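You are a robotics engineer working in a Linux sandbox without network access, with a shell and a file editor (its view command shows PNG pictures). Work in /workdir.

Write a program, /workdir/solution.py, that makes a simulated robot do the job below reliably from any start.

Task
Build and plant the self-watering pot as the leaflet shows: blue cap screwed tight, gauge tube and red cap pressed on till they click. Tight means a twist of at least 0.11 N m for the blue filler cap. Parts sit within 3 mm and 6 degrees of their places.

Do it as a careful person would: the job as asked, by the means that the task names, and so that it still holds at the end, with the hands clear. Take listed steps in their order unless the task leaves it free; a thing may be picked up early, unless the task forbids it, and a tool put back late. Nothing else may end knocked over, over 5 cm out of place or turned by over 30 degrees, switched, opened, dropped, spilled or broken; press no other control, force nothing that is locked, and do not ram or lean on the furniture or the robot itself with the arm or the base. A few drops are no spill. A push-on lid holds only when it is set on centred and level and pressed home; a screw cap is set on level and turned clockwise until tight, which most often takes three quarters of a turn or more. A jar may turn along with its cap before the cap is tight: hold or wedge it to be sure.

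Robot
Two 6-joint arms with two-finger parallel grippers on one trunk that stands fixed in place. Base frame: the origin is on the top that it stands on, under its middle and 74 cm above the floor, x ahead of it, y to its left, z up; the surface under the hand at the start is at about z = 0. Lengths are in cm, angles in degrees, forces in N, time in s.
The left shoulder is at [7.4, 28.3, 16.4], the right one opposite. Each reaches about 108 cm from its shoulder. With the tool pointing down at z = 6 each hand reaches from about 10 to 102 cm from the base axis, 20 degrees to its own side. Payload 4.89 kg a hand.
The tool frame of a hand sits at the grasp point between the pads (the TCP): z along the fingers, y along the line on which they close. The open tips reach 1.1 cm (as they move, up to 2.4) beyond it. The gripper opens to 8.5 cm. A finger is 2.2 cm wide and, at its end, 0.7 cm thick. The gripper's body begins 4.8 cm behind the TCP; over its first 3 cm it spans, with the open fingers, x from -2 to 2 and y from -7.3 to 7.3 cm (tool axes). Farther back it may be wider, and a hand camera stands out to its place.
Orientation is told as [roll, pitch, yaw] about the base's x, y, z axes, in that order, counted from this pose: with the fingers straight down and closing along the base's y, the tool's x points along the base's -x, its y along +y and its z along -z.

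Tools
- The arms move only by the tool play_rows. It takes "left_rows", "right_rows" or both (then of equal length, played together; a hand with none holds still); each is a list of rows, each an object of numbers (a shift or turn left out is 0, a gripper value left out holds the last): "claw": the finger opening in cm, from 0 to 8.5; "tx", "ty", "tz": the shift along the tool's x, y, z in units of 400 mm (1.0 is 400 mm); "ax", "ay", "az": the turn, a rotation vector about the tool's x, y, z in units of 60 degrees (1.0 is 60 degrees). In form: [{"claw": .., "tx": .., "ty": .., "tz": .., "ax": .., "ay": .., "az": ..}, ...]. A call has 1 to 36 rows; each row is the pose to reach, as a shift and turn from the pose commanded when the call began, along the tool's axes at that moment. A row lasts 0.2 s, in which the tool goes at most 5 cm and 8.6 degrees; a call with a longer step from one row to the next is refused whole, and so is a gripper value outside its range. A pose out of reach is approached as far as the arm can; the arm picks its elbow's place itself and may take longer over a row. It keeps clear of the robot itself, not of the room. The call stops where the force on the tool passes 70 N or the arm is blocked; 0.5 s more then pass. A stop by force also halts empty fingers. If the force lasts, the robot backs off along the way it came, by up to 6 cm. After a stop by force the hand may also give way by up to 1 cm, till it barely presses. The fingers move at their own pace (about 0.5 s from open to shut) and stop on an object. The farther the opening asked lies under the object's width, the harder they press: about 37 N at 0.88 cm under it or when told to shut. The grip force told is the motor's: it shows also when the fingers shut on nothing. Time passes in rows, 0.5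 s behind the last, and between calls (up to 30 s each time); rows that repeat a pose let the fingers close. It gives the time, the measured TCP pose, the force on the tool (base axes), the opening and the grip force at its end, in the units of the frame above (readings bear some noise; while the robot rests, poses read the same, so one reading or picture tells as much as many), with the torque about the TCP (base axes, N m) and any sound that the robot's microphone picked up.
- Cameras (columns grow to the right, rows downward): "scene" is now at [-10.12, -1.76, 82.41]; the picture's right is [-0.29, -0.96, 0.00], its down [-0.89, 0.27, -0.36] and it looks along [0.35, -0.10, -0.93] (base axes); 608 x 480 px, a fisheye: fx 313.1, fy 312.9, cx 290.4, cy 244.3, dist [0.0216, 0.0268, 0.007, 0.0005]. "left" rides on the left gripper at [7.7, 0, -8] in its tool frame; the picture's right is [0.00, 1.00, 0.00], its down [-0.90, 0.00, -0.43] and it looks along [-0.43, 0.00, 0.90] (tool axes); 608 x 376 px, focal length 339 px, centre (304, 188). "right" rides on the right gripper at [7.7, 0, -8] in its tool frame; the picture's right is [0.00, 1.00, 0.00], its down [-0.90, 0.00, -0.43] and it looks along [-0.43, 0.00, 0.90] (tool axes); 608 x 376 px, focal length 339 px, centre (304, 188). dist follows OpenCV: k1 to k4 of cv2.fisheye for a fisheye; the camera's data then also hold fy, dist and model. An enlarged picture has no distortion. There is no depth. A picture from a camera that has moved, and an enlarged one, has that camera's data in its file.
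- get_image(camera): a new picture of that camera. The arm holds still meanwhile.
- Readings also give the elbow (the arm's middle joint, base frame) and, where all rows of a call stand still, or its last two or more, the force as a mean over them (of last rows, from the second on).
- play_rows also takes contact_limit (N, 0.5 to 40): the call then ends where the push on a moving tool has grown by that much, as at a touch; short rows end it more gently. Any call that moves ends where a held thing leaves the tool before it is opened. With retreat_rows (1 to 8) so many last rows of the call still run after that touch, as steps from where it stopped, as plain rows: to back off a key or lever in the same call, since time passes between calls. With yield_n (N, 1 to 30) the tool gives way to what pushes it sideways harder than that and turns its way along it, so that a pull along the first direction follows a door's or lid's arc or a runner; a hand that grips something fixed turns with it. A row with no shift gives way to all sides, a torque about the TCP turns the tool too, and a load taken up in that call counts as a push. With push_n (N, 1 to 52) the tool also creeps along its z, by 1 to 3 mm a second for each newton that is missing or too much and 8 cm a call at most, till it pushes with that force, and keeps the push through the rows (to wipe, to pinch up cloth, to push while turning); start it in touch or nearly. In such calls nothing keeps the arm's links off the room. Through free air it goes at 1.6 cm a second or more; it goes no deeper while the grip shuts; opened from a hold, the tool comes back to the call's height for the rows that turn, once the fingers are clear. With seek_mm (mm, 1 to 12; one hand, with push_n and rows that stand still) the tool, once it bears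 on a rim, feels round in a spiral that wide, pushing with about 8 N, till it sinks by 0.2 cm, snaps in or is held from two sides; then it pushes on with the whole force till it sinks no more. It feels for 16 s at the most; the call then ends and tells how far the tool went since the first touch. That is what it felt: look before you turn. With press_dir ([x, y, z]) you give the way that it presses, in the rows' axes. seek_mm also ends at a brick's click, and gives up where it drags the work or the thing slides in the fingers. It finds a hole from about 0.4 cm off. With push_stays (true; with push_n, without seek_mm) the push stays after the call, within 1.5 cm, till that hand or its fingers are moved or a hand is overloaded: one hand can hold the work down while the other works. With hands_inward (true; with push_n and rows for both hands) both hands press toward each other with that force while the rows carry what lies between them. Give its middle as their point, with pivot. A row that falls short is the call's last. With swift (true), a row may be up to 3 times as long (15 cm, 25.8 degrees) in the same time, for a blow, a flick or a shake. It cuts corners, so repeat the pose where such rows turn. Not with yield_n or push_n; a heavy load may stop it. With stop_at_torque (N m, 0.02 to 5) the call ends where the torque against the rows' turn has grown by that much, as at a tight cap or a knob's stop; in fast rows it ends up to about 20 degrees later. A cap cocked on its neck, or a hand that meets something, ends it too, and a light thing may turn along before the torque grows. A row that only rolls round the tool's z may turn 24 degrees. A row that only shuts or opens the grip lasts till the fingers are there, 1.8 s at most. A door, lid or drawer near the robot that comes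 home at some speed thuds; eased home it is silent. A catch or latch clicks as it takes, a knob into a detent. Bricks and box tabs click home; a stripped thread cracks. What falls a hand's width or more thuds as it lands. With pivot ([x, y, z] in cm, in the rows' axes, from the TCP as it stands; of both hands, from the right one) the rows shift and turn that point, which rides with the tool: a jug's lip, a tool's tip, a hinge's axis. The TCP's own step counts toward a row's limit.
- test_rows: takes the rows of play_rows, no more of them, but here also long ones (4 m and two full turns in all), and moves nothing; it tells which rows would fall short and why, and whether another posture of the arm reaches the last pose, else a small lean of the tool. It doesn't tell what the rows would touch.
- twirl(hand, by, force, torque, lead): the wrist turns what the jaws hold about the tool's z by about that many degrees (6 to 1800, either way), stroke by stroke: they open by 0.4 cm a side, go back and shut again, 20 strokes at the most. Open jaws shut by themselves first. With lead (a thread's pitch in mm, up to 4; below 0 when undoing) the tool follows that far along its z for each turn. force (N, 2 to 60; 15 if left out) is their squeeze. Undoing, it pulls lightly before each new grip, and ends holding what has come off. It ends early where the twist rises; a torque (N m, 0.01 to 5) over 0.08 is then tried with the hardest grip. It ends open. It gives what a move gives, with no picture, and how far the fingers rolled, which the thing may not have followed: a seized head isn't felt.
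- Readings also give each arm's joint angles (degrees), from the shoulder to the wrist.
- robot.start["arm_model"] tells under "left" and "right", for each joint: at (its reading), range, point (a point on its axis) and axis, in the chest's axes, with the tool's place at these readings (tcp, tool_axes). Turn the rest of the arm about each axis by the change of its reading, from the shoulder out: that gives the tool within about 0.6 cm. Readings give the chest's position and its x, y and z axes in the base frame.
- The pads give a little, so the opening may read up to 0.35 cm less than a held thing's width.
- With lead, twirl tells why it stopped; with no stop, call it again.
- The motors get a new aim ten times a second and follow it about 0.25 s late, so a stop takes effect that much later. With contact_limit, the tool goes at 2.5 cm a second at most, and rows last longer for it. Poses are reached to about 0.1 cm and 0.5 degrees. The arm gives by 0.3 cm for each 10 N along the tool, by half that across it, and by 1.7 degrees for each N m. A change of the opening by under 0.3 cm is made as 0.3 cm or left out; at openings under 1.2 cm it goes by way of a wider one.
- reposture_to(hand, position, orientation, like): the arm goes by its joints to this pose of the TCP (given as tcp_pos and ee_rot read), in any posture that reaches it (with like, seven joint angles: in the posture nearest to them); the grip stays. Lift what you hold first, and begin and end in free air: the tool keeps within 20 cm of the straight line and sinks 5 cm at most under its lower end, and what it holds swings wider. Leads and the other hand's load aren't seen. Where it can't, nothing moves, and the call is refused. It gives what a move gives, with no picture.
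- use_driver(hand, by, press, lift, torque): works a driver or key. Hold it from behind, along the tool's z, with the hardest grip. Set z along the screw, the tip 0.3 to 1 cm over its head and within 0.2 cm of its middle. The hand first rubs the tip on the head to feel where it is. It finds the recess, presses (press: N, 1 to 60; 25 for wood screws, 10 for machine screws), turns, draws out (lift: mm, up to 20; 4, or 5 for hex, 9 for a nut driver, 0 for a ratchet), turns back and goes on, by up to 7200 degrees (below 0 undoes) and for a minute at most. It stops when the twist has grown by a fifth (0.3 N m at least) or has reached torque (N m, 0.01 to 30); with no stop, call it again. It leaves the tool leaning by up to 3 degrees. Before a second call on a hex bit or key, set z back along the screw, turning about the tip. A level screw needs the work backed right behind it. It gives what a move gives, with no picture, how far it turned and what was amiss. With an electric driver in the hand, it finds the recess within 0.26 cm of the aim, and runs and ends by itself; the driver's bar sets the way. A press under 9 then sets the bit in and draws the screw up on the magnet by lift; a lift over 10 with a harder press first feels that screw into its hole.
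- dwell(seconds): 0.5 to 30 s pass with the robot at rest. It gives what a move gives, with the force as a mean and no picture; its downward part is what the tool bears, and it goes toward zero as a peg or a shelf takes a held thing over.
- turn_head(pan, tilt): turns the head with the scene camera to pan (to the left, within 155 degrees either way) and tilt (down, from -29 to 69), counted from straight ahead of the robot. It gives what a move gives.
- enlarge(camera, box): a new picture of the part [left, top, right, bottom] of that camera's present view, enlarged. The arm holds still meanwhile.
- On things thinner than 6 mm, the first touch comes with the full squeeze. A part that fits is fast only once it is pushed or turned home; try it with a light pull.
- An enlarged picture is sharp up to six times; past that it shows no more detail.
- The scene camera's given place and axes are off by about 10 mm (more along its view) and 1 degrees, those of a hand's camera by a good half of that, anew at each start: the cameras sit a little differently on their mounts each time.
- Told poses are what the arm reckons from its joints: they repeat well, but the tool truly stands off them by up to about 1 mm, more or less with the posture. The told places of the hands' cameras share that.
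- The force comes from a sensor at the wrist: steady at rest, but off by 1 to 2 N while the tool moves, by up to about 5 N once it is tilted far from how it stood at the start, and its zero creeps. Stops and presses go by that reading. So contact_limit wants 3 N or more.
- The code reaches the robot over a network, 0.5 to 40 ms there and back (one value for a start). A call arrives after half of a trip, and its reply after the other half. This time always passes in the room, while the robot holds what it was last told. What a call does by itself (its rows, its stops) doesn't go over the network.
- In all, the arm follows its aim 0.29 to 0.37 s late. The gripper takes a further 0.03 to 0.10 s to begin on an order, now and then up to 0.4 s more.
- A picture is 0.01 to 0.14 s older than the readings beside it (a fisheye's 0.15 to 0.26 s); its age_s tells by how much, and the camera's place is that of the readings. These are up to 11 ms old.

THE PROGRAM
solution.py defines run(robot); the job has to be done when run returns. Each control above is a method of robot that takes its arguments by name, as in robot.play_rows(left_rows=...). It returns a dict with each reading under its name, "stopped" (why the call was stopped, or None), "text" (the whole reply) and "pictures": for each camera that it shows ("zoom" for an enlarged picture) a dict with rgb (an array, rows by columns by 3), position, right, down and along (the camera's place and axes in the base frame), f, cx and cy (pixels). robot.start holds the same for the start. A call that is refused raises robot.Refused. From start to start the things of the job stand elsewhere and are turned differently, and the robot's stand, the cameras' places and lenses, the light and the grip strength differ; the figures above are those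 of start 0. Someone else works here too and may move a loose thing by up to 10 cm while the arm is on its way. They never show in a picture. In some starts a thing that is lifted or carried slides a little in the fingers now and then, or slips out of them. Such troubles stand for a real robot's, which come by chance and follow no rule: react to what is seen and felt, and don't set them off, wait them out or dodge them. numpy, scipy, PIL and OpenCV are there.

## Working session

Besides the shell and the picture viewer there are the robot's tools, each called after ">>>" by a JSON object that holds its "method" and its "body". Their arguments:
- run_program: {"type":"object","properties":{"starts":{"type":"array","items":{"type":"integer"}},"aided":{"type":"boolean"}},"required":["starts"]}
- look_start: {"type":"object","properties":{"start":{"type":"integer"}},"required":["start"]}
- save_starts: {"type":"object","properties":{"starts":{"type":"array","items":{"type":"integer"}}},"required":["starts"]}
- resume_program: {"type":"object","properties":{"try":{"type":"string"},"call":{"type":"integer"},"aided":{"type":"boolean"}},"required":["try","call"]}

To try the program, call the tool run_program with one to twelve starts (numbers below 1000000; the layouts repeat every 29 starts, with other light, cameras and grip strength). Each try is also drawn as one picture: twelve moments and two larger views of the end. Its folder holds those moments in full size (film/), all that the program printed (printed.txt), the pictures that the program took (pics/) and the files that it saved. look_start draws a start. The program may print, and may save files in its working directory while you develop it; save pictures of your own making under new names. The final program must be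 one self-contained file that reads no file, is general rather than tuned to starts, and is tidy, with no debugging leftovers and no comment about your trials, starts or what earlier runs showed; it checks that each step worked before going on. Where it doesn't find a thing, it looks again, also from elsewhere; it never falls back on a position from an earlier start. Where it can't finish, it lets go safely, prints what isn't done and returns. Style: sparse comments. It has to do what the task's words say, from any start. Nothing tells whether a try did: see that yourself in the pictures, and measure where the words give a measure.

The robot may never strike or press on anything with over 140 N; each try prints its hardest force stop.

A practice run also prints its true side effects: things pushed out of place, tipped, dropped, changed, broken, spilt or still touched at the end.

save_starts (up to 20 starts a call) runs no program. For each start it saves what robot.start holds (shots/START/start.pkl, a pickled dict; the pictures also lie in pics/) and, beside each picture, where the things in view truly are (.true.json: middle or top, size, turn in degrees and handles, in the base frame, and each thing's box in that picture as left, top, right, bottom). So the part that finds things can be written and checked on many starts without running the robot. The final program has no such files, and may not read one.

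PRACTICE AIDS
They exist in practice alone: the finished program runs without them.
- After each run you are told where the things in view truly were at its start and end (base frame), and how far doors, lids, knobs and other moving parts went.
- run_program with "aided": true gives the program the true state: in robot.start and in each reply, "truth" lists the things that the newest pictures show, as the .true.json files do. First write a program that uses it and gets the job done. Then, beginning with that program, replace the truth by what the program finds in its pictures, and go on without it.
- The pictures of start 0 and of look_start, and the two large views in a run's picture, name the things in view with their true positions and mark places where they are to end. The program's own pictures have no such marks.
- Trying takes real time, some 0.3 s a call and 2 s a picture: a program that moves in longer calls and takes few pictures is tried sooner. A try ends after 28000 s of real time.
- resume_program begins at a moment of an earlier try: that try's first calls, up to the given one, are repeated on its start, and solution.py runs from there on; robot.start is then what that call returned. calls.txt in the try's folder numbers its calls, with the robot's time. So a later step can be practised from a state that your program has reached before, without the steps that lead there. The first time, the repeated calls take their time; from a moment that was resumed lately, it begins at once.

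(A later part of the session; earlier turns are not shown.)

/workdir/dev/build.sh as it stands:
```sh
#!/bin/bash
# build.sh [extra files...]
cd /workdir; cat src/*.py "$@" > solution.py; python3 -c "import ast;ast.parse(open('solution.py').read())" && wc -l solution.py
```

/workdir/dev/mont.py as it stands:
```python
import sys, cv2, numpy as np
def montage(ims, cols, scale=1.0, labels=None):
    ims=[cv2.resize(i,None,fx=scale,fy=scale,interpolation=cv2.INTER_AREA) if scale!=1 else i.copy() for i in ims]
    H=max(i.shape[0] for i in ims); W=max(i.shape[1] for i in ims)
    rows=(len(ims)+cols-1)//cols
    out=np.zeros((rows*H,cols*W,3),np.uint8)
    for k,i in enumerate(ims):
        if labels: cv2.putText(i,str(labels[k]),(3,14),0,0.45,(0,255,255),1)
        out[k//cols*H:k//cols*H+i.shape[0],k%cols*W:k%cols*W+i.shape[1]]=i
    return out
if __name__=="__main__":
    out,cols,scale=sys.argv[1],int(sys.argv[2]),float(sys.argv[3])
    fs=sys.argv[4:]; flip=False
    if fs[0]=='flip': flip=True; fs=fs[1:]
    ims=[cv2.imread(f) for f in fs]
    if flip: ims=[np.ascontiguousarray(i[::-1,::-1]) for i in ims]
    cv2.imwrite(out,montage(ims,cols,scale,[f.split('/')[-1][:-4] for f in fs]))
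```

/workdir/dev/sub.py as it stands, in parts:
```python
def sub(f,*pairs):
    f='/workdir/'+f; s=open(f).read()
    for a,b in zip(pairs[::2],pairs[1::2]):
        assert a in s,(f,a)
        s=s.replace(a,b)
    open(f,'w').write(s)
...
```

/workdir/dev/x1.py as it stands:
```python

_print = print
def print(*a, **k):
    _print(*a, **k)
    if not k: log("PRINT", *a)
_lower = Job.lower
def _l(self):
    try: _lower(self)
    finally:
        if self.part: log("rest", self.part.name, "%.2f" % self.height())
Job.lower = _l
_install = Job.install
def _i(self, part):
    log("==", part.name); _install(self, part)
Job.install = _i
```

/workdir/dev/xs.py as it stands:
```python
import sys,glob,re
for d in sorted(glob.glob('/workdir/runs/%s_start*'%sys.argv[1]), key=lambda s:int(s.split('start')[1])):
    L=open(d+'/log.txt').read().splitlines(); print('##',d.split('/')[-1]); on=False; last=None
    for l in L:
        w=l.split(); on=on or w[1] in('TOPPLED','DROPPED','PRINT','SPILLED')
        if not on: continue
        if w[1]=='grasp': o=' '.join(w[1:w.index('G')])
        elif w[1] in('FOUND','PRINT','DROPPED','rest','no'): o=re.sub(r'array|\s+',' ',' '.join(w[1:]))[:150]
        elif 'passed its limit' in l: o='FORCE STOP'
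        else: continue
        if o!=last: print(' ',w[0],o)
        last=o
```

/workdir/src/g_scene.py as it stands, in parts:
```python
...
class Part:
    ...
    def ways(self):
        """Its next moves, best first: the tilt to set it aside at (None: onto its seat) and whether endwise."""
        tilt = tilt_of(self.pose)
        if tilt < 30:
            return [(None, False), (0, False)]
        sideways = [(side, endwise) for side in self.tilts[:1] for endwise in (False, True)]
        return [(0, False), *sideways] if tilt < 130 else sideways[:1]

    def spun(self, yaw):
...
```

```bash
cd /workdir && cp -r src /tmp/src_pre030 && dev/build.sh dev/trace.py dev/x1.py dev/x4.py && ls runs | tail -15
```

```text
1708 solution.py
028_start42
028_start43
028_start44
029_start40006
029_start41007
029_start43008
029_start44009
029_start45010
029_start47011
029_start48012
029_start50001
029_start51002
029_start53003
029_start55004
029_start55005
```

>>> {"method": "run_program", "body": {"starts": [55005,55004,48012,47011,40006,43008,45009,15013,21014,10015,23016,26017], "aided": true}}

```text
start 55005: the program ran to its end; ended at 506 s after 302 calls; force stops 0; side effects: none; picture: runs/030_start55005/film.png
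truly, at the start (base frame, cm): pot tank middle [27.3, 7.8, 2.8], turned 149.0 degrees; yellow float middle [23.0, 32.0, 4.2], turned -90.0 degrees; grey deck middle [33.2, 35.4, 1.9], turned -178.0 degrees; green strainer middle [20.3, -44.3, 1.7], turned -177.0 degrees; black inner pot middle [36.0, -21.0, 2.6], turned -90.0 degrees; baby alocasia middle [35.3, -31.0, 4.5], turned -90.0 degrees; blue filler cap middle [20.8, -31.8, 1.6], turned 88.0 degrees; clear gauge tube middle [23.0, 25.5, 2.9], turned -90.0 degrees; red gauge cap middle [29.7, -42.1, 0.7], turned -143.0 degrees; teal planter tray middle [30.0, -26.0, 0.8], turned -90.0 degrees; self-watering pot leaflet middle [55.8, 4.5, 13.3], turned -91.0 degrees; tube plug middle [49.3, -57.0, 0.7], turned 90.0 degrees
truly, at the end (base frame, cm): pot tank middle [27.3, 7.8, 2.8], turned 148.0 degrees; clay wick middle [30.7, 5.7, 2.2], turned -137.0 degrees; yellow float middle [24.2, 6.5, 4.6], turned -112.0 degrees; grey deck middle [27.4, 7.7, 5.5], turned 148.0 degrees; black inner pot middle [36.0, -21.0, 2.6], turned -90.0 degrees; baby alocasia middle [35.3, -31.0, 4.5], turned -90.0 degrees; blue filler cap middle [24.0, 12.1, 6.4], turned -122.0 degrees; clear gauge tube middle [24.2, 6.4, 7.6], turned -131.0 degrees; red gauge cap middle [29.7, -42.1, 0.7], turned -143.0 degrees
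gauge tube: slipped
OK

start 55004: the program ran to its end; ended at 561 s after 330 calls; force stops 0; side effects: none; picture: runs/030_start55004/film.png
truly, at the start (base frame, cm): pot tank middle [39.7, 0.2, 2.8], turned 131.0 degrees; yellow float middle [28.0, 32.0, 4.2], turned -90.0 degrees; grey deck middle [39.9, 29.0, 2.1], turned 41.0 degrees; green strainer middle [30.6, -32.9, 2.1], turned 98.0 degrees; black inner pot middle [40.3, -21.1, 2.6], turned -92.0 degrees; baby alocasia middle [39.2, -31.1, 4.5], turned -92.0 degrees; blue filler cap middle [26.9, -8.7, 1.2], turned 103.0 degrees; red gauge cap middle [26.2, -25.0, 1.1], turned 9.0 degrees; self-watering pot leaflet middle [60.5, 3.0, 13.3], turned -90.0 degrees; blue planter tray middle [35.0, 32.0, 0.8], turned -90.0 degrees; teal planter tray middle [34.1, -25.9, 0.8], turned -92.0 degrees; tube plug middle [54.3, -57.0, 0.7], turned 90.0 degrees; tube plug middle [54.3, -58.9, 0.7], turned 90.0 degrees
truly, at the end (base frame, cm): pot tank middle [39.7, 0.2, 2.8], turned 131.0 degrees; clay wick middle [42.4, -2.9, 2.2], turned -79.0 degrees; yellow float middle [36.2, -0.2, 4.6], turned -158.0 degrees; grey deck middle [39.7, 0.2, 5.5], turned 131.0 degrees; black inner pot middle [40.3, -21.1, 2.6], turned -92.0 degrees; baby alocasia middle [39.2, -31.1, 4.5], turned -92.0 degrees; blue filler cap middle [37.8, 5.4, 6.4], turned 56.0 degrees; clear gauge tube middle [36.3, -0.2, 7.6], turned -76.0 degrees; red gauge cap middle [26.2, -25.0, 1.1], turned 9.0 degrees
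strainer: the strainer is not where it was
gauge tube: slipped
OK

start 48012: the program ran to its end; ended at 661 s after 389 calls; force stops 0; side effects: none; picture: runs/030_start48012/film.png
truly, at the start (base frame, cm): pot tank middle [24.7, 0.4, 2.8], turned 96.0 degrees; yellow float middle [22.7, 30.6, 4.2], turned -89.0 degrees; grey deck middle [42.6, 33.4, 2.2], turned 177.0 degrees; black inner pot middle [36.0, -21.0, 2.6], turned -90.0 degrees; baby alocasia middle [35.3, -31.0, 4.5], turned -90.0 degrees; blue filler cap middle [28.2, -15.3, 1.6], turned -137.0 degrees; clear gauge tube middle [22.8, 24.1, 2.9], turned -89.0 degrees; red gauge cap middle [29.9, -25.1, 1.1], turned 9.0 degrees; self-watering pot leaflet middle [56.4, 3.5, 13.3], turned -91.0 degrees; tube plug middle [49.3, -57.0, 0.7], turned 90.0 degrees; tube plug middle [49.3, -58.9, 0.7], turned 90.0 degrees; tube plug middle [49.3, -60.8, 0.7], turned 90.0 degrees; tube plug middle [49.3, -62.7, 0.7], turned 90.0 degrees; tube plug middle [49.3, -64.6, 0.7], turned 90.0 degrees; teal planter tray middle [30.0, -26.0, 0.8], turned -90.0 degrees; tube plug middle [49.3, -66.5, 0.7], turned 90.0 degrees
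truly, at the end (base frame, cm): pot tank middle [24.7, 0.5, 2.8], turned 96.0 degrees; yellow float middle [21.7, 2.2, 4.6], turned -112.0 degrees; grey deck middle [24.6, 0.4, 5.5], turned 96.0 degrees; black inner pot middle [25.1, -3.5, 5.3], turned -37.0 degrees; baby alocasia middle [24.8, -3.4, 7.7], turned 98.0 degrees; blue filler cap middle [26.1, 5.8, 6.4], turned 169.0 degrees; clear gauge tube middle [21.6, 2.1, 7.6], turned -112.0 degrees; red gauge cap middle [21.6, 2.1, 10.0], turned -30.0 degrees
plant: the right hand did not get there (stopped in row 3 (right hand): the held thing left the tool; the commanded pose is now the measured one)
OK

start 47011: the program ran to its end; ended at 775 s after 454 calls; force stops 0; side effects: none; picture: runs/030_start47011/film.png
truly, at the start (base frame, cm): pot tank middle [38.1, -2.2, 2.8], turned -95.0 degrees; grey deck middle [40.3, 26.2, 2.1], turned -40.0 degrees; green strainer middle [26.1, -9.7, 1.7], turned -32.0 degrees; black inner pot middle [41.0, -21.0, 2.6], turned -90.0 degrees; baby alocasia middle [40.3, -31.0, 4.5], turned -90.0 degrees; blue filler cap middle [27.6, -24.6, 1.6], turned -105.0 degrees; clear gauge tube middle [28.0, 25.5, 2.9], turned -90.0 degrees; red gauge cap middle [32.8, -45.0, 0.7], turned 83.0 degrees; self-watering pot leaflet middle [60.5, 3.0, 13.3], turned -90.0 degrees; teal planter tray middle [35.0, -26.0, 0.8], turned -90.0 degrees; blue planter tray middle [35.0, 32.0, 0.8], turned -90.0 degrees; tube plug middle [54.3, -57.0, 0.7], turned 90.0 degrees
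truly, at the end (base frame, cm): pot tank middle [38.1, -2.2, 2.8], turned -95.0 degrees; clay wick middle [38.5, 1.9, 2.2], turned -155.0 degrees; yellow float middle [40.8, -4.4, 4.6], turned -144.0 degrees; grey deck middle [38.2, -2.1, 5.5], turned -95.0 degrees; black inner pot middle [38.6, 1.9, 5.3], turned 10.0 degrees; baby alocasia middle [40.3, -31.0, 4.5], turned -90.0 degrees; blue filler cap middle [35.8, -7.1, 6.4], turned -93.0 degrees; clear gauge tube middle [40.8, -4.3, 7.6], turned -111.0 degrees; red gauge cap middle [40.8, -4.3, 10.0], turned -167.0 degrees
inner pot: slipped
OK

start 40006: the program ran to its end; ended at 201 s after 128 calls; force stops 0; side effects: none; picture: runs/030_start40006/film.png
truly, at the start (base frame, cm): pot tank middle [38.6, -1.4, 2.8], turned 120.0 degrees; grey deck middle [38.0, 23.0, 2.2], turned 107.0 degrees; green strainer middle [30.2, -16.1, 2.1], turned -80.0 degrees; black inner pot middle [41.0, -21.0, 2.6], turned -90.0 degrees; baby alocasia middle [40.3, -31.0, 4.5], turned -90.0 degrees; blue filler cap middle [25.8, -8.6, 1.2], turned 130.0 degrees; red gauge cap middle [31.0, -30.9, 1.1], turned -108.0 degrees; self-watering pot leaflet middle [60.8, 0.6, 13.3], turned -90.0 degrees; teal planter tray middle [35.0, -26.0, 0.8], turned -90.0 degrees; blue planter tray middle [35.0, 32.0, 0.8], turned -90.0 degrees
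truly, at the end (base frame, cm): pot tank middle [38.6, -1.4, 2.8], turned 120.0 degrees; clay wick middle [40.7, -4.9, 2.2], turned -136.0 degrees; grey deck middle [38.0, 23.0, 2.2], turned 107.0 degrees; green strainer middle [30.2, -16.1, 2.1], turned -80.0 degrees; black inner pot middle [41.0, -21.0, 2.6], turned -90.0 degrees; baby alocasia middle [40.3, -31.0, 4.5], turned -90.0 degrees; blue filler cap middle [25.8, -8.6, 1.2], turned 130.0 degrees; red gauge cap middle [31.0, -30.9, 1.1], turned -108.0 degrees
wick: slipped
OK

start 43008: the program ran to its end; ended at 559 s after 231 calls; force stops 0; side effects: none; picture: runs/030_start43008/film.png
truly, at the start (base frame, cm): pot tank middle [29.4, -0.6, 2.8], turned -120.0 degrees; yellow float middle [23.0, 32.0, 4.2], turned -90.0 degrees; grey deck middle [34.9, 24.9, 2.1], turned 40.0 degrees; green strainer middle [28.5, -39.4, 1.7], turned -143.0 degrees; black inner pot middle [36.0, -21.0, 2.6], turned -90.0 degrees; baby alocasia middle [35.3, -31.0, 4.5], turned -90.0 degrees; blue filler cap middle [20.2, -42.9, 1.2], turned -124.0 degrees; clear gauge tube middle [23.0, 25.5, 2.9], turned -90.0 degrees; red gauge cap middle [29.9, -22.9, 1.1], turned 128.0 degrees; self-watering pot leaflet middle [55.5, 3.0, 13.3], turned -90.0 degrees; teal planter tray middle [30.0, -26.0, 0.8], turned -90.0 degrees; blue planter tray middle [30.0, 32.0, 0.8], turned -90.0 degrees
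truly, at the end (base frame, cm): pot tank middle [29.4, -0.6, 2.8], turned -120.0 degrees; clay wick middle [31.4, 2.9, 2.2], turned -149.0 degrees; yellow float middle [30.8, -3.7, 4.6], turned -117.0 degrees; grey deck middle [29.4, -0.5, 5.5], turned -121.0 degrees; green strainer middle [28.5, -2.9, 6.8], turned -81.0 degrees; black inner pot middle [36.0, -21.0, 2.6], turned -90.0 degrees; baby alocasia middle [35.3, -31.0, 4.5], turned -90.0 degrees; blue filler cap middle [20.2, -42.9, 1.2], turned -124.0 degrees; clear gauge tube middle [23.0, 25.5, 2.9], turned -90.0 degrees; red gauge cap middle [29.9, -22.9, 1.1], turned 128.0 degrees
strainer: slipped
strainer: no way to grip the strainer
strainer: no way to grip the strainer
strainer: no way to grip the strainer
FAILED the strainer would not go on

start 45009: the program ran to its end; ended at 1244 s after 762 calls; force stops 0; side effects: none; picture: runs/030_start45009/film.png
truly, at the start (base frame, cm): pot tank middle [29.4, -0.6, 2.8], turned -120.0 degrees; grey deck middle [34.9, 24.9, 2.1], turned 40.0 degrees; green strainer middle [28.5, -39.4, 1.7], turned -143.0 degrees; black inner pot middle [36.0, -21.0, 2.6], turned -90.0 degrees; baby alocasia middle [35.3, -31.0, 4.5], turned -90.0 degrees; red gauge cap middle [29.9, -22.9, 1.1], turned 128.0 degrees; self-watering pot leaflet middle [55.5, 3.0, 13.3], turned -90.0 degrees; blue planter tray middle [30.0, 32.0, 0.8], turned -90.0 degrees; teal planter tray middle [30.0, -26.0, 0.8], turned -90.0 degrees
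truly, at the end (base frame, cm): pot tank middle [29.4, -0.5, 2.8], turned -120.0 degrees; clay wick middle [31.4, 2.9, 2.2], turned -151.0 degrees; yellow float middle [30.9, -3.7, 4.6], turned -116.0 degrees; grey deck middle [29.4, -0.5, 5.5], turned -121.0 degrees; black inner pot middle [36.0, -21.0, 2.6], turned -90.0 degrees; baby alocasia middle [35.3, -31.0, 4.5], turned -90.0 degrees; blue filler cap middle [25.0, -4.0, 6.4], turned 26.0 degrees; clear gauge tube middle [30.8, -3.7, 7.6], turned -174.0 degrees; red gauge cap middle [29.9, -22.9, 1.1], turned 128.0 degrees
gauge tube: slipped
gauge tube: the gauge tube is not where it was
gauge tube: the gauge tube is not where it was
gauge tube: the right hand did not get there (out of reach)
OK

start 15013: the program ran to its end; ended at 796 s after 556 calls; force stops 0; side effects: none; picture: runs/030_start15013/film.png
truly, at the start (base frame, cm): pot tank middle [39.7, 0.2, 2.8], turned 131.0 degrees; grey deck middle [39.9, 29.0, 2.1], turned 41.0 degrees; green strainer middle [30.6, -32.9, 2.1], turned 98.0 degrees; black inner pot middle [40.3, -21.1, 2.6], turned -92.0 degrees; baby alocasia middle [39.2, -31.1, 4.5], turned -92.0 degrees; blue filler cap middle [26.9, -8.7, 1.2], turned 103.0 degrees; clear gauge tube middle [28.0, 25.5, 2.9], turned -90.0 degrees; red gauge cap middle [26.2, -25.0, 1.1], turned 9.0 degrees; self-watering pot leaflet middle [60.5, 3.0, 13.3], turned -90.0 degrees; tube plug middle [54.3, -57.0, 0.7], turned 90.0 degrees; teal planter tray middle [34.1, -25.9, 0.8], turned -92.0 degrees; blue planter tray middle [35.0, 32.0, 0.8], turned -90.0 degrees
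truly, at the end (base frame, cm): pot tank middle [39.7, 0.2, 2.8], turned 131.0 degrees; clay wick middle [42.3, -2.9, 2.2], turned -171.0 degrees; yellow float middle [36.3, -0.1, 4.6], turned -163.0 degrees; grey deck middle [39.7, 0.2, 5.5], turned 131.0 degrees; black inner pot middle [40.3, -21.1, 2.6], turned -92.0 degrees; baby alocasia middle [39.2, -31.1, 4.5], turned -92.0 degrees; blue filler cap middle [37.8, 5.5, 6.4], turned 85.0 degrees; clear gauge tube middle [36.3, -0.1, 7.6], turned -175.0 degrees; red gauge cap middle [26.2, -25.0, 1.1], turned 9.0 degrees
deck: the left hand did not get there (stopped in row 4 (left hand): the held thing left the tool; the commanded pose is now the measured one)
gauge tube: the gauge tube is not where it was
OK

start 21014: the program ran to its end; ended at 342 s after 199 calls; force stops 0; side effects: none; picture: runs/030_start21014/film.png
truly, at the start (base frame, cm): pot tank middle [37.6, 5.6, 2.8], turned -3.0 degrees; grey deck middle [40.1, 26.3, 2.1], turned -90.0 degrees; green strainer middle [33.5, -9.3, 1.7], turned -93.0 degrees; black inner pot middle [41.0, -21.0, 2.6], turned -90.0 degrees; baby alocasia middle [40.3, -31.0, 4.5], turned -90.0 degrees; blue filler cap middle [31.8, -15.6, 1.6], turned 99.0 degrees; red gauge cap middle [23.0, -34.1, 1.1], turned 75.0 degrees; self-watering pot leaflet middle [61.3, 0.0, 13.3], turned -88.0 degrees; teal planter tray middle [35.0, -26.0, 0.8], turned -90.0 degrees; blue planter tray middle [34.8, 31.7, 0.8], turned -91.0 degrees
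truly, at the end (base frame, cm): pot tank middle [37.6, 5.6, 2.8], turned -3.0 degrees; clay wick middle [33.6, 5.8, 2.2], turned -64.0 degrees; yellow float middle [39.8, 8.3, 4.6], turned -67.0 degrees; grey deck middle [40.1, 26.3, 2.1], turned -90.0 degrees; green strainer middle [33.5, -9.3, 1.7], turned -93.0 degrees; black inner pot middle [41.0, -21.0, 2.6], turned -90.0 degrees; baby alocasia middle [40.3, -31.0, 4.5], turned -90.0 degrees; blue filler cap middle [31.8, -15.6, 1.6], turned 99.0 degrees; clear gauge tube middle [27.7, 25.3, 2.9], turned -91.0 degrees; red gauge cap middle [23.0, -34.1, 1.1], turned 75.0 degrees
float: slipped
float: the left hand did not get there (stopped in row 12 (left hand): the held thing left the tool; the commanded pose is now the measured one)
OK

start 10015: the program ran to its end; ended at 248 s after 192 calls; force stops 0; side effects: none; picture: runs/030_start10015/film.png
truly, at the start (base frame, cm): pot tank middle [35.5, -5.3, 2.8], turned -38.0 degrees; yellow float middle [28.0, 27.0, 4.2], turned -90.0 degrees; grey deck middle [39.2, 31.1, 2.0], turned 167.0 degrees; green strainer middle [28.2, -33.0, 2.1], turned 163.0 degrees; black inner pot middle [41.0, -26.0, 2.6], turned -90.0 degrees; baby alocasia middle [40.3, -36.0, 4.5], turned -90.0 degrees; blue filler cap middle [34.5, -26.4, 1.6], turned 104.0 degrees; red gauge cap middle [23.5, -39.9, 1.1], turned -20.0 degrees; self-watering pot leaflet middle [60.7, -6.2, 13.3], turned -89.0 degrees; teal planter tray middle [35.0, -31.0, 0.8], turned -90.0 degrees; blue planter tray middle [35.0, 27.0, 0.8], turned -90.0 degrees
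truly, at the end (base frame, cm): pot tank middle [35.5, -5.3, 2.8], turned -38.0 degrees; clay wick middle [32.3, -2.9, 2.2], turned -54.0 degrees; yellow float middle [28.0, 27.0, 4.2], turned -90.0 degrees; grey deck middle [39.2, 31.1, 2.0], turned 167.0 degrees; green strainer middle [28.2, -33.0, 2.1], turned 163.0 degrees; black inner pot middle [41.0, -26.0, 2.6], turned -90.0 degrees; baby alocasia middle [40.3, -36.0, 4.5], turned -90.0 degrees; blue filler cap middle [34.5, -26.4, 1.6], turned 104.0 degrees; clear gauge tube middle [28.0, 20.5, 2.9], turned -90.0 degrees; red gauge cap middle [23.5, -39.9, 1.1], turned -20.0 degrees
wick: the wick is not where it was
OK

start 23016: the program ran to its end; ended at 305 s after 213 calls; force stops 0; side effects: none; picture: runs/030_start23016/film.png
truly, at the start (base frame, cm): pot tank middle [34.4, -1.7, 2.8], turned 168.0 degrees; grey deck middle [43.0, 38.8, 2.3], turned 169.0 degrees; green strainer middle [29.1, -11.7, 1.7], turned 126.0 degrees; black inner pot middle [41.0, -21.0, 2.6], turned -90.0 degrees; baby alocasia middle [40.3, -31.0, 4.5], turned -90.0 degrees; blue filler cap middle [31.2, -26.9, 1.6], turned 59.0 degrees; red gauge cap middle [26.0, -45.6, 0.7], turned -75.0 degrees; self-watering pot leaflet middle [61.1, 1.4, 13.3], turned -89.0 degrees; blue planter tray middle [35.0, 32.0, 0.8], turned -90.0 degrees; teal planter tray middle [35.0, -26.0, 0.8], turned -90.0 degrees
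truly, at the end (base frame, cm): pot tank middle [34.4, -1.7, 2.8], turned 168.0 degrees; clay wick middle [38.3, -2.7, 2.2], turned -165.0 degrees; yellow float middle [31.9, -4.1, 4.6], turned -154.0 degrees; grey deck middle [34.4, -1.8, 5.5], turned 167.0 degrees; green strainer middle [29.8, 1.4, 5.6], turned 152.0 degrees; black inner pot middle [41.0, -21.0, 2.6], turned -90.0 degrees; baby alocasia middle [40.3, -31.0, 4.5], turned -90.0 degrees; blue filler cap middle [31.2, -26.9, 1.6], turned 59.0 degrees; red gauge cap middle [26.0, -45.6, 0.7], turned -75.0 degrees
strainer: slipped
OK

start 26017: the program ran to its end; ended at 654 s after 392 calls; force stops 0; side effects: none; picture: runs/030_start26017/film.png
truly, at the start (base frame, cm): pot tank middle [36.8, 3.5, 2.8], turned 56.0 degrees; yellow float middle [28.0, 32.0, 4.2], turned -90.0 degrees; grey deck middle [41.0, 34.9, 2.1], turned 38.0 degrees; green strainer middle [32.4, -20.9, 2.1], turned 14.0 degrees; black inner pot middle [40.3, -20.5, 2.6], turned -93.0 degrees; baby alocasia middle [39.1, -30.5, 4.5], turned -93.0 degrees; blue filler cap middle [31.2, -15.8, 1.6], turned 32.0 degrees; clear gauge tube middle [28.0, 25.5, 2.9], turned -90.0 degrees; red gauge cap middle [31.9, -32.5, 1.1], turned 133.0 degrees; self-watering pot leaflet middle [60.8, 3.6, 13.3], turned -91.0 degrees; teal planter tray middle [34.1, -25.2, 0.8], turned -93.0 degrees; blue planter tray middle [35.0, 32.0, 0.8], turned -90.0 degrees
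truly, at the end (base frame, cm): pot tank middle [36.8, 3.5, 2.8], turned 56.0 degrees; clay wick middle [34.6, 0.1, 2.2], turned -94.0 degrees; yellow float middle [35.5, 6.8, 4.6], turned 167.0 degrees; grey deck middle [36.8, 3.6, 5.5], turned 56.0 degrees; black inner pot middle [40.4, -20.5, 2.6], turned -93.0 degrees; baby alocasia middle [39.1, -30.5, 4.5], turned -93.0 degrees; blue filler cap middle [41.4, 6.7, 6.4], turned -60.0 degrees; clear gauge tube middle [35.6, 6.8, 7.6], turned -94.0 degrees; red gauge cap middle [35.6, 6.8, 10.0], turned 44.0 degrees
red cap: slipped
OK
```

```bash
cd /workdir && python3 dev/xs.py 030 | cut -c1-190
```

```text
## 030_start10015
  112.4 grasp wick left Seat 0>0 lean 8 yaw 30 twist 15 room 1.00
  115.9 PRINT wick: the wick is not where it was
  169.0 FOUND wick ( ([29.72, 33. , 1.58]), 59) TRUE [29.7, 33.0, 1.5] yaw -85.0 tilt 122 z [0.3, 2.8]
  169.0 grasp wick left Clearing 59>0 lean 5 yaw -1 twist -12 room 0.41
  203.4 grasp wick left Seat 0>0 lean 0 yaw -16 twist -2 room 1.00
  238.1 rest wick 0.04
  242.0 PRINT OK
## 030_start15013
  177.3 PRINT deck: the left hand did not get there (stopped in row 4 (left hand): the held thing left the tool; the commanded pose is now the measured one)
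  191.6 FOUND deck ( ([38.66, 28.96, 1.94]), 0) TRUE [38.6, 28.9, 2.1] yaw 43.0 tilt 0 z [1.2, 2.9]
  191.6 grasp deck left Seat 0>0 lean 0 yaw 13 twist 17 room 0.60
  234.8 rest deck -0.00
  245.2 grasp strainer right Seat 0>0 lean 0 yaw -15 twist -4 room 1.00
  278.5 rest strainer 0.01
  282.3 grasp blue cap right Seat 0>0 lean 0 yaw 45 twist 7 room 1.00
  317.5 rest blue cap 0.57
  436.1 grasp gauge tube left Seat 0>0 lean 0 yaw -15 twist -7 room 1.00
  466.4 PRINT gauge tube: the gauge tube is not where it was
  662.6 FOUND gauge tube ( ([23.71, 23.4 , 1.19]), 91) TRUE [23.7, 23.4, 1.3] yaw -67.0 tilt 90 z [0.0, 2.5]
  662.6 no grasp left gauge tube
  670.6 no grasp right gauge tube
  676.8 grasp gauge tube left Clearing 91>90 lean 4 yaw 23 twist 41 room 0.69
  710.6 grasp gauge tube left Clearing 90>0 lean 34 yaw 45 twist 55 room 0.91
  743.5 grasp gauge tube left Seat 0>0 lean 0 yaw 14 twist 5 room 1.00
  783.4 rest gauge tube 0.18
  790.1 PRINT OK
## 030_start21014
  145.7 DROPPED at [27.92 31.86 9.93]
  145.7 PRINT float: slipped
  152.4 PRINT float: the left hand did not get there (stopped in row 12 (left hand): the held thing left the tool; the commanded pose is now the measured one)
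  175.9 FOUND float ( ([40.03, 7.27, 2.07]), 83) TRUE [40.1, 7.2, 2.1] yaw 145.0 tilt 83 z [0.6, 3.5]
  175.9 no grasp left float
  187.4 no grasp right float
  187.4 grasp float right Clearing 83>92 lean 15 yaw 24 twist -12 room 0.33
  251.2 grasp float right Clearing 92>0 lean 28 yaw -75 twist -104 room 0.63
  294.5 grasp float right Seat 0>0 lean 0 yaw 0 twist -1 room 1.00
  331.2 rest float 0.07
  335.3 PRINT OK
## 030_start23016
  243.0 DROPPED at [ 29.18 -11.41 14.72]
  243.0 PRINT strainer: slipped
  260.1 FOUND strainer ( ([ 29.19, -11.43, 1.61]), 0) TRUE [29.1, -11.4, 1.7] yaw 134.0 tilt 0 z [0.0, 3.3]
  260.1 grasp strainer right Seat 0>0 lean 0 yaw 30 twist -2 room 1.00
  294.0 rest strainer 0.02
  298.1 PRINT OK
## 030_start26017
  504.1 DROPPED at [ 33.66 -14.99 14.75]
  504.1 PRINT red cap: slipped
  519.9 FOUND red cap ( ([ 35.52, -18.79, 1.11]), 179) TRUE [35.5, -18.8, 1.1] yaw -123.0 tilt 180 z [0.4, 1.8]
  519.9 grasp red cap right Clearing 179>90 lean 51 yaw -45 twist -94 room 0.69
  561.9 grasp red cap right Clearing 90>0 lean 34 yaw -45 twist -87 room 0.82
  601.7 grasp red cap right Seat 0>0 lean 8 yaw -0 twist -5 room 0.60
  639.1 rest red cap 0.17
  648.6 PRINT OK
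## 030_start40006
  114.9 PRINT wick: slipped
  159.1 FOUND wick ( ([40.34, -5.46, 3.19]), 0) TRUE [40.4, -5.5, 3.1] yaw -152.0 tilt 0 z [1.7, 4.5]
  159.1 grasp wick left Seat 0>0 lean 0 yaw -45 twist -4 room 1.00
  190.8 rest wick 0.09
  194.5 PRINT OK
## 030_start43008
  247.1 PRINT strainer: slipped
  264.7 FOUND strainer ( ([28.59, -3.01, 6.76]), 180) TRUE [28.5, -2.9, 6.8] yaw -81.0 tilt 180 z [5.1, 8.4]
  264.7 no grasp right strainer
  270.8 no grasp left strainer
  270.8 PRINT strainer: no way to grip the strainer
  407.7 FOUND strainer ( ([28.52, -2.95, 6.77]), 180) TRUE [28.5, -2.9, 6.8] yaw -81.0 tilt 180 z [5.1, 8.4]
  407.7 no grasp left strainer
  415.1 no grasp right strainer
  415.1 PRINT strainer: no way to grip the strainer
  550.6 FOUND strainer ( ([28.48, -2.98, 6.7 ]), 180) TRUE [28.5, -2.9, 6.8] yaw -81.0 tilt 180 z [5.1, 8.4]
  550.6 no grasp left strainer
  556.6 no grasp right strainer
  556.6 PRINT strainer: no way to grip the strainer
  556.6 PRINT FAILED the strainer would not go on
## 030_start45009
  458.9 PRINT gauge tube: slipped
  663.0 FOUND gauge tube ( ([28.66, 0.12, 5.98]), 90) TRUE [28.7, 0.1, 6.0] yaw -149.0 tilt 90 z [4.7, 7.2]
  663.0 no grasp right gauge tube
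  670.4 no grasp left gauge tube
  670.4 grasp gauge tube left Clearing 90>90 lean 6 yaw -59 twist -12 room 0.14
  714.0 grasp gauge tube left Clearing 90>0 lean 26 yaw 30 twist 47 room 0.23
  719.1 PRINT gauge tube: the gauge tube is not where it was
  906.8 FOUND gauge tube ( ([35.36, 29.11, 1.28]), 91) TRUE [35.4, 29.1, 1.3] yaw 111.0 tilt 90 z [0.1, 2.4]
  906.8 no grasp left gauge tube
  914.3 grasp gauge tube right Clearing 91>0 lean 35 yaw 20 twist -44 room 0.48
  933.9 PRINT gauge tube: the gauge tube is not where it was
  1133.8 FOUND gauge tube ( ([35.36, 29.12, 1.22]), 90) TRUE [35.4, 29.1, 1.3] yaw 111.0 tilt 90 z [0.1, 2.4]
  1133.8 no grasp left gauge tube
  1139.7 grasp gauge tube right Clearing 90>0 lean 26 yaw 21 twist -43 room 0.97
  1187.9 PRINT gauge tube: the right hand did not get there (out of reach)
  1190.4 grasp gauge tube right Seat 0>0 lean 0 yaw 30 twist 7 room 1.00
  1231.2 rest gauge tube 0.21
  1238.0 PRINT OK
## 030_start47011
  533.9 PRINT inner pot: slipped
  683.4 FOUND inner pot ( ([38.32, 2.04, 7.07]), 39) TRUE [38.3, 2.0, 7.1] yaw -56.0 tilt 39 z [3.1, 11.2]
  683.4 grasp inner pot left Clearing 39>0 lean 22 yaw -174 twist -143 room 1.00
  723.7 grasp inner pot left Seat 0>0 lean 0 yaw 15 twist 5 room 1.00
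  763.3 rest inner pot -0.08
  767.1 PRINT OK
## 030_start48012
  644.5 PRINT plant: the right hand did not get there (stopped in row 3 (right hand): the held thing left the tool; the commanded pose is now the measured one
  655.6 FOUND plant ( ([24.91, -3.36, 7.72]), 1) TRUE [24.8, -3.4, 7.7] yaw 98.0 tilt 0 z [3.6, 11.8]
  655.6 PRINT OK
## 030_start55004
  215.2 PRINT strainer: the strainer is not where it was
  230.1 FOUND strainer ( ([ 30.21, -25. , 1.35]), 81) TRUE [30.3, -25.0, 1.4] yaw 136.0 tilt 81 z [-0.1, 2.8]
  230.1 grasp strainer right Clearing 81>0 lean 41 yaw 91 twist 54 room 0.72
  269.1 grasp strainer right Seat 0>0 lean 0 yaw 14 twist 4 room 1.00
  307.0 rest strainer -0.01
  310.9 grasp blue cap right Seat 0>0 lean 0 yaw 45 twist 7 room 1.00
  344.0 rest blue cap 0.58
  470.2 grasp gauge tube left Seat 0>0 lean 0 yaw -15 twist -7 room 1.00
  494.9 PRINT gauge tube: slipped
  509.4 FOUND gauge tube ( ([27.58, 26.34, 4.06]), 0) TRUE [27.5, 26.4, 4.1] yaw -85.0 tilt 0 z [1.6, 6.6]
  509.4 grasp gauge tube left Seat 0>0 lean 0 yaw -12 twist -6 room 1.00
  546.9 rest gauge tube 0.22
  553.7 PRINT OK
## 030_start55005
  436.9 PRINT gauge tube: slipped
  451.1 FOUND gauge tube ( ([23.26, 26.2 , 4.1 ]), 0) TRUE [23.3, 26.2, 4.1] yaw -85.0 tilt 0 z [1.6, 6.6]
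  451.1 grasp gauge tube left Seat 0>0 lean 8 yaw 0 twist 6 room 1.00
  491.9 rest gauge tube 0.24
  498.4 PRINT OK
```

View /workdir/runs/030_start43008/film.png

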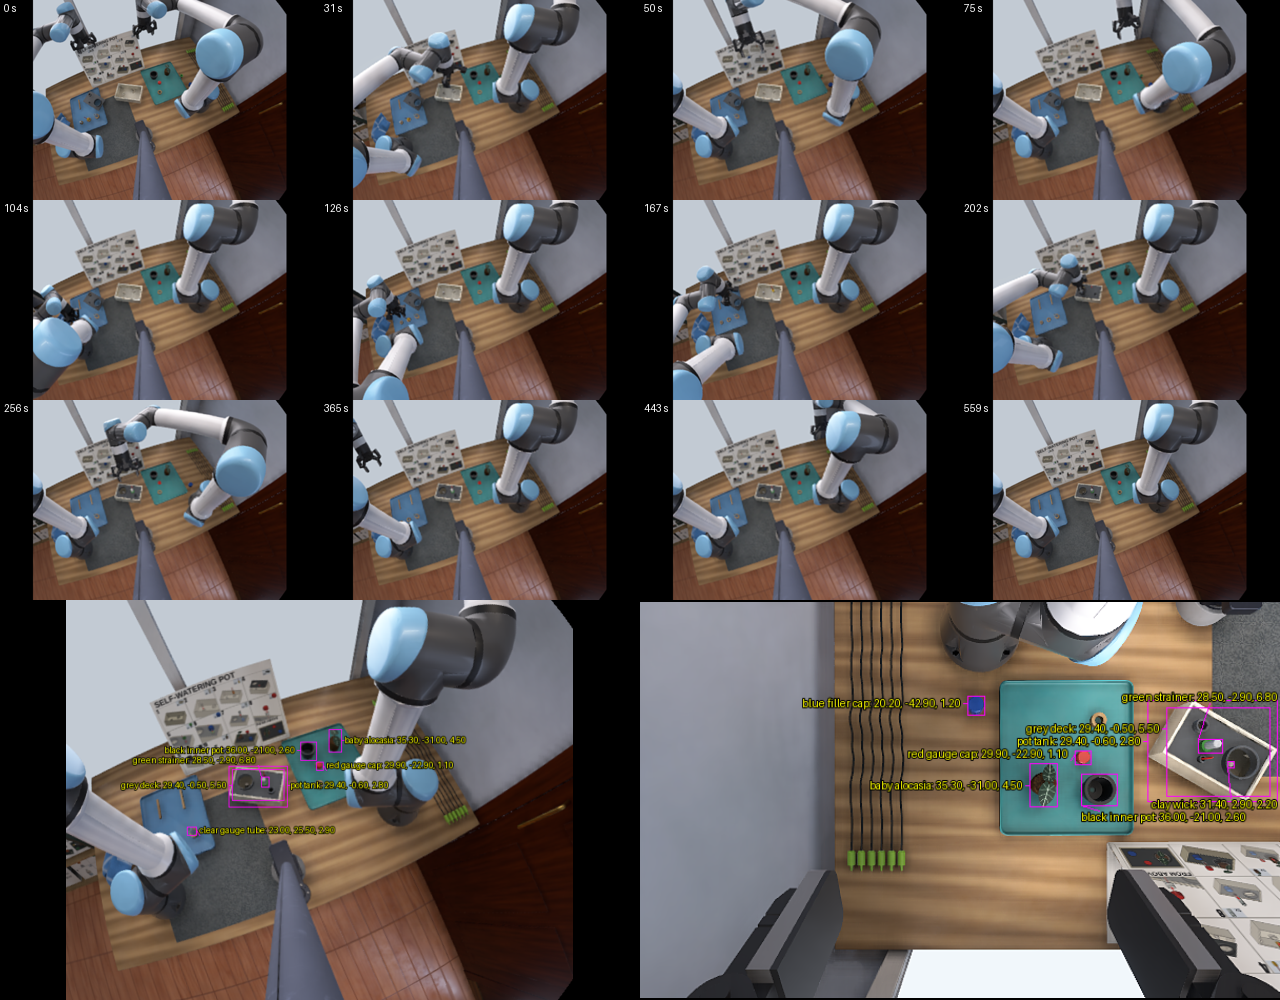

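```bash
cd /workdir && python3 - <<'E'
exec(open('/workdir/dev/sub.py').read())
sub('src/g_scene.py', '''        sideways = [(side, endwise) for side in self.tilts[:1] for endwise in (False, True)]
        return [(0, False), *sideways] if tilt < 130 else sideways[:1]
''','''        if tilt < 130:
            return [(0, False), *product(self.tilts[:1], (False, True))]
        return [(side, False) for side in self.tilts]
''')
E
grep -n "slipped\|SPILLED" runs/030_start43008/log.txt; awk '{print}' runs/030_start43008/calls.txt | sed -n '150,175p' | cut -c1-150; ls runs/030_start15013/ov | tail -5; ls runs/030_start45009/ov | tail -5; grep -n "inspect" runs/030_start15013/log.txt | tail -2;  grep -n "inspect" runs/030_start45009/log.txt | tail -2; sed -n '/907\./,/940\./p' runs/030_start45009/log.txt | cut -c1-200 | head -20
```

```text
116: 247.1 SPILLED [-0.43 -0.3  -2.2 ]
117: 247.1 PRINT strainer: slipped
150 231.6 s play_rows
151 233.0 s play_rows
152 235.5 s play_rows
153 235.5 s enlarge
154 235.7 s test_rows
155 237.2 s play_rows
156 240.9 s play_rows
157 240.9 s get_image
158 241.1 s enlarge
159 242.5 s play_rows
160 244.0 s play_rows
161 245.6 s play_rows
162 247.1 s play_rows
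163 248.6 s play_rows
164 251.1 s play_rows
165 254.0 s play_rows
166 254.0 s get_image
167 254.3 s enlarge
168 255.8 s play_rows
169 255.8 s get_image
170 261.6 s enlarge
171 261.7 s enlarge
172 261.8 s enlarge
173 262.0 s enlarge
174 262.1 s enlarge
175 262.2 s enlarge
scene_0282.pkl
scene_0462.pkl
scene_0662.pkl
scene_0710.pkl
scene_0743.pkl
scene_0663.pkl
scene_0714.pkl
scene_0906.pkl
scene_1133.pkl
scene_1190.pkl
362: 790.1 #276 inspect TUBE q0.73 p1.00 n433 at [36.32 -0.08  5.22] d [-0.03  0.04  0.12] r [-0.3 -0.  -0. ] t0
363: 790.1 #277 inspect TUBE q0.73 p1.00 n433 at [36.31 -0.07  5.26] d [-0.04  0.05 -0.64] r [-0.4 -0.1 -0. ] t0
524:1238.0 #428 inspect TUBE q0.71 p1.00 n430 at [30.75 -3.71  5.21] d [-0.   -0.1   0.11] r [ 0.3 -0.2  0. ] t0
525:1238.0 #429 inspect TUBE q0.71 p1.00 n430 at [30.75 -3.72  5.26] d [-0.01 -0.12 -0.64] r [ 0.4 -0.2  0. ] t0
```

```bash
cd /workdir && awk '$1>700 && $1<722 || $1>906 && $1<936 || $1>1133 && $1<1192' runs/030_start45009/log.txt | cut -c1-220; python3 dev/mont.py /tmp/m.png 2 1 runs/030_start15013/ov/276.jpg runs/030_start45009/ov/428.jpg
```

```text
 706.1 #219 check_hold TUBE q0.46 p1.00 n415 at [38.16 29.32  3.97] d [-0.02 -0.01  0.02] r [-0.  -0.5 -0. ] t90
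 706.1 #220 check_hold TUBE q0.35 p1.00 n431 at [38.2  29.36  3.23] d [-0.04  0.   -0.35] r [0.  3.2 0. ] t87
 706.1 #221 check_hold TUBE q0.45 p1.00 n420 at [38.17 29.32  3.78] d [ 0.01 -0.01 -0.39] r [0.  1.1 0. ] t89
 706.1 #222 check_hold TUBE q0.46 p1.00 n415 at [38.16 29.32  3.97] d [-0.   -0.01 -0.18] r [-0.  -0.4 -0. ] t90
 706.1 #223 check_hold TUBE q0.46 p1.00 n414 at [38.15 29.32  3.99] d [-0.04 -0.01  0.3 ] r [-0.  -0.7 -0. ] t91
 706.1 #224 check_hold TUBE q0.46 p1.00 n413 at [38.15 29.32  4.  ] d [-0.08 -0.01  0.68] r [-0.  -0.8  0. ] t91
 706.1 #225 check_hold TUBE q0.46 p1.00 n410 at [38.15 29.32  4.02] d [-0.12 -0.02  1.06] r [-0. -1. -0.] t91
 710.0   l play_rows {'contact_limit': 3} tcp [38.37 29.31  4.1 ] F [-0.7  0.7 -0.8] M [-0.08 -0.1   0.02] w 1.84 stopped in row 9 (left hand): the force on the tool changed by as much as was asked; the commanded pose no
 711.5   grip 2.64 -> 2.64 0.0 F [-0.9  0.2 -0.9]
 714.0 grasp gauge tube left Clearing 90>0 lean 26 yaw 30 twist 47 room 0.23 G [-1.83  0.    3.69] 1.7s
 719.1 #226 refit1 TUBE q0.17 p1.00 n460 at [38.25 28.57  1.31] d [ 0.06 -0.63 -0.01] r [-0.1  0.3 -8.6] t90
 719.1 PRINT gauge tube: the gauge tube is not where it was
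 906.8 #312 confirm2 TUBE q0.29 p1.00 n460 at [32.57 14.51  0.04] d [-0.25  0.05 -1.46] r [-0.1 -0.   0.1] t88
 906.8 FOUND gauge tube (array([35.36, 29.11,  1.28]), 91) TRUE [35.4, 29.1, 1.3] yaw 111.0 tilt 90 z [0.1, 2.4]
 906.8 no grasp left gauge tube
 914.3 grasp gauge tube right Clearing 91>0 lean 35 yaw 20 twist -44 room 0.48 G [-1.95  0.52  2.76] 4.3s
 925.9 #313 refit1 TUBE q0.48 p1.00 n460 at [37.68 30.07  1.3 ] d [-0.01  0.06 -0.02] r [-0.1  0.4 -0. ] t90
 933.9   r play_rows {'contact_limit': 5} tcp [35.09 29.    3.84] F [ 0.1 -1.   0.5] M [ 0.11 -0.01  0.08] w 3.4 stopped in row 31 (right hand): the force on the tool changed by as much as was asked; the commanded pose n
 933.9 PRINT gauge tube: the gauge tube is not where it was
1133.8 #403 confirm2 TUBE q0.20 p1.00 n460 at [35.4  34.42  7.78] d [ 0.19 -0.3   0.48] r [-0.4  0.1 -0. ] t58
1133.8 FOUND gauge tube (array([35.36, 29.12,  1.22]), 90) TRUE [35.4, 29.1, 1.3] yaw 111.0 tilt 90 z [0.1, 2.4]
1133.8 no grasp left gauge tube
1139.7 grasp gauge tube right Clearing 90>0 lean 26 yaw 21 twist -43 room 0.97 G [-2.19  0.    4.92] 4.0s
1151.1 #404 refit1 TUBE q0.47 p1.00 n460 at [37.72 30.05  1.24] d [0.02 0.03 0.01] r [ 0.  -0.1 -0. ] t90
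1159.3   r play_rows {'contact_limit': 5} tcp [33.14 28.34  3.42] F [-0.6 -0.7 -0.1] M [ 0.09 -0.05  0.04] w 4.2 
1159.3 #405 refit1 TUBE q0.50 p1.00 n460 at [37.73 30.05  1.25] d [0.02 0.01 0.  ] r [ 0. -0. -0.] t90
1162.3   grip 0.64 -> 1.77 44.1 F [-1.2  0.3  8.8]
1166.0 #406 check_hold TUBE q0.46 p1.00 n369 at [37.67 30.15  3.16] d [-0.11  0.12 -0.11] r [-0.1 -0.1  0. ] t90
1166.0 #407 check_hold TUBE q0.17 p1.00 n434 at [37.68 30.06  1.99] d [-0.06  0.03 -0.06] r [-0.  -3.4  0. ] t94
1166.0 #408 check_hold TUBE q0.17 p1.00 n407 at [37.72 30.13  3.06] d [-0.37  0.08 -0.54] r [-0.1 -6.2  0.1] t96
1166.0 #409 check_hold TUBE q0.46 p1.00 n372 at [37.62 30.13  3.17] d [-0.16  0.11 -0.33] r [-0.2  0.   0.1] t90
1166.0 #410 check_hold TUBE q0.47 p1.00 n368 at [37.61 30.13  3.18] d [0.07 0.12 0.11] r [-0.2  0.1  0.1] t90
1166.0 #411 check_hold TUBE q0.44 p1.00 n373 at [37.61 30.11  3.17] d [0.25 0.1  0.47] r [-0.1  0.1  0.1] t90
1166.0 #412 check_hold TUBE q0.20 p1.00 n359 at [37.75 30.08  4.64] d [-0.32  0.01 -0.43] r [-0.  -8.   0.1] t98
1175.7 #413 check_hold TUBE q0.75 p1.00 n371 at [ 27.93 -18.07   3.02] d [ 0.03  0.   -0.02] r [-0.2  0.1 -0. ] t0
1180.5   r play_rows {'contact_limit': 3} tcp [ 25.91 -16.81   5.37] F [-0.4  0.3  1.7] M [ 0.04  0.07 -0.02] w 1.77 stopped in row 14 (right hand): the force on the tool changed by as much as was asked; the commanded po
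1181.9   grip 2.64 -> 2.64 0.0 F [-0.5  0.2  1. ]
1183.6   r play_rows {} tcp [ 23.59 -15.59   6.66] F [0.2 0.4 0.4] M [-0.02  0.04 -0.09] w 2.64  right hand out of reach, approached as far as the arm can: row 5 (row 5: the arm would meet the robot's body; short by 0.3 
1184.5   r play_rows {} tcp [ 23.6  -15.59   6.65] F [-0.1  0.2  0.5] M [ 0.01  0.04 -0.04] w 2.64  right hand out of reach, approached as far as the arm can: row 1 (row 1: the arm would meet the robot's body; short by 0
1185.3   r play_rows {} tcp [ 23.6  -15.59   6.65] F [-0.1  0.3  0.4] M [-0.01  0.03 -0.06] w 2.64  right hand out of reach, approached as far as the arm can: row 1 (row 1: the arm would meet the robot's body; short by 0
1186.2   r play_rows {} tcp [ 23.6  -15.59   6.65] F [0.  0.4 0.3] M [-0.03  0.03 -0.09] w 2.64  right hand out of reach, approached as far as the arm can: row 1 (row 1: the arm would meet the robot's body; short by 0.7 
1187.0   r play_rows {} tcp [ 23.6  -15.59   6.65] F [0.  0.3 0.2] M [-0.03  0.01 -0.06] w 2.64  right hand out of reach, approached as far as the arm can: row 1 (row 1: the arm would meet the robot's body; short by 0.7 
1187.9   r play_rows {} tcp [ 23.6  -15.59   6.65] F [-0.4  0.   0.3] M [-0.02  0.01  0.  ] w 2.64  right hand out of reach, approached as far as the arm can: row 1 (row 1: the arm would meet the robot's body; short by 0
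1187.9 PRINT gauge tube: the right hand did not get there (out of reach)
1190.4 grasp gauge tube right Seat 0>0 lean 0 yaw 30 twist 7 room 1.00 G [0.   0.   5.04] 0.4s
```

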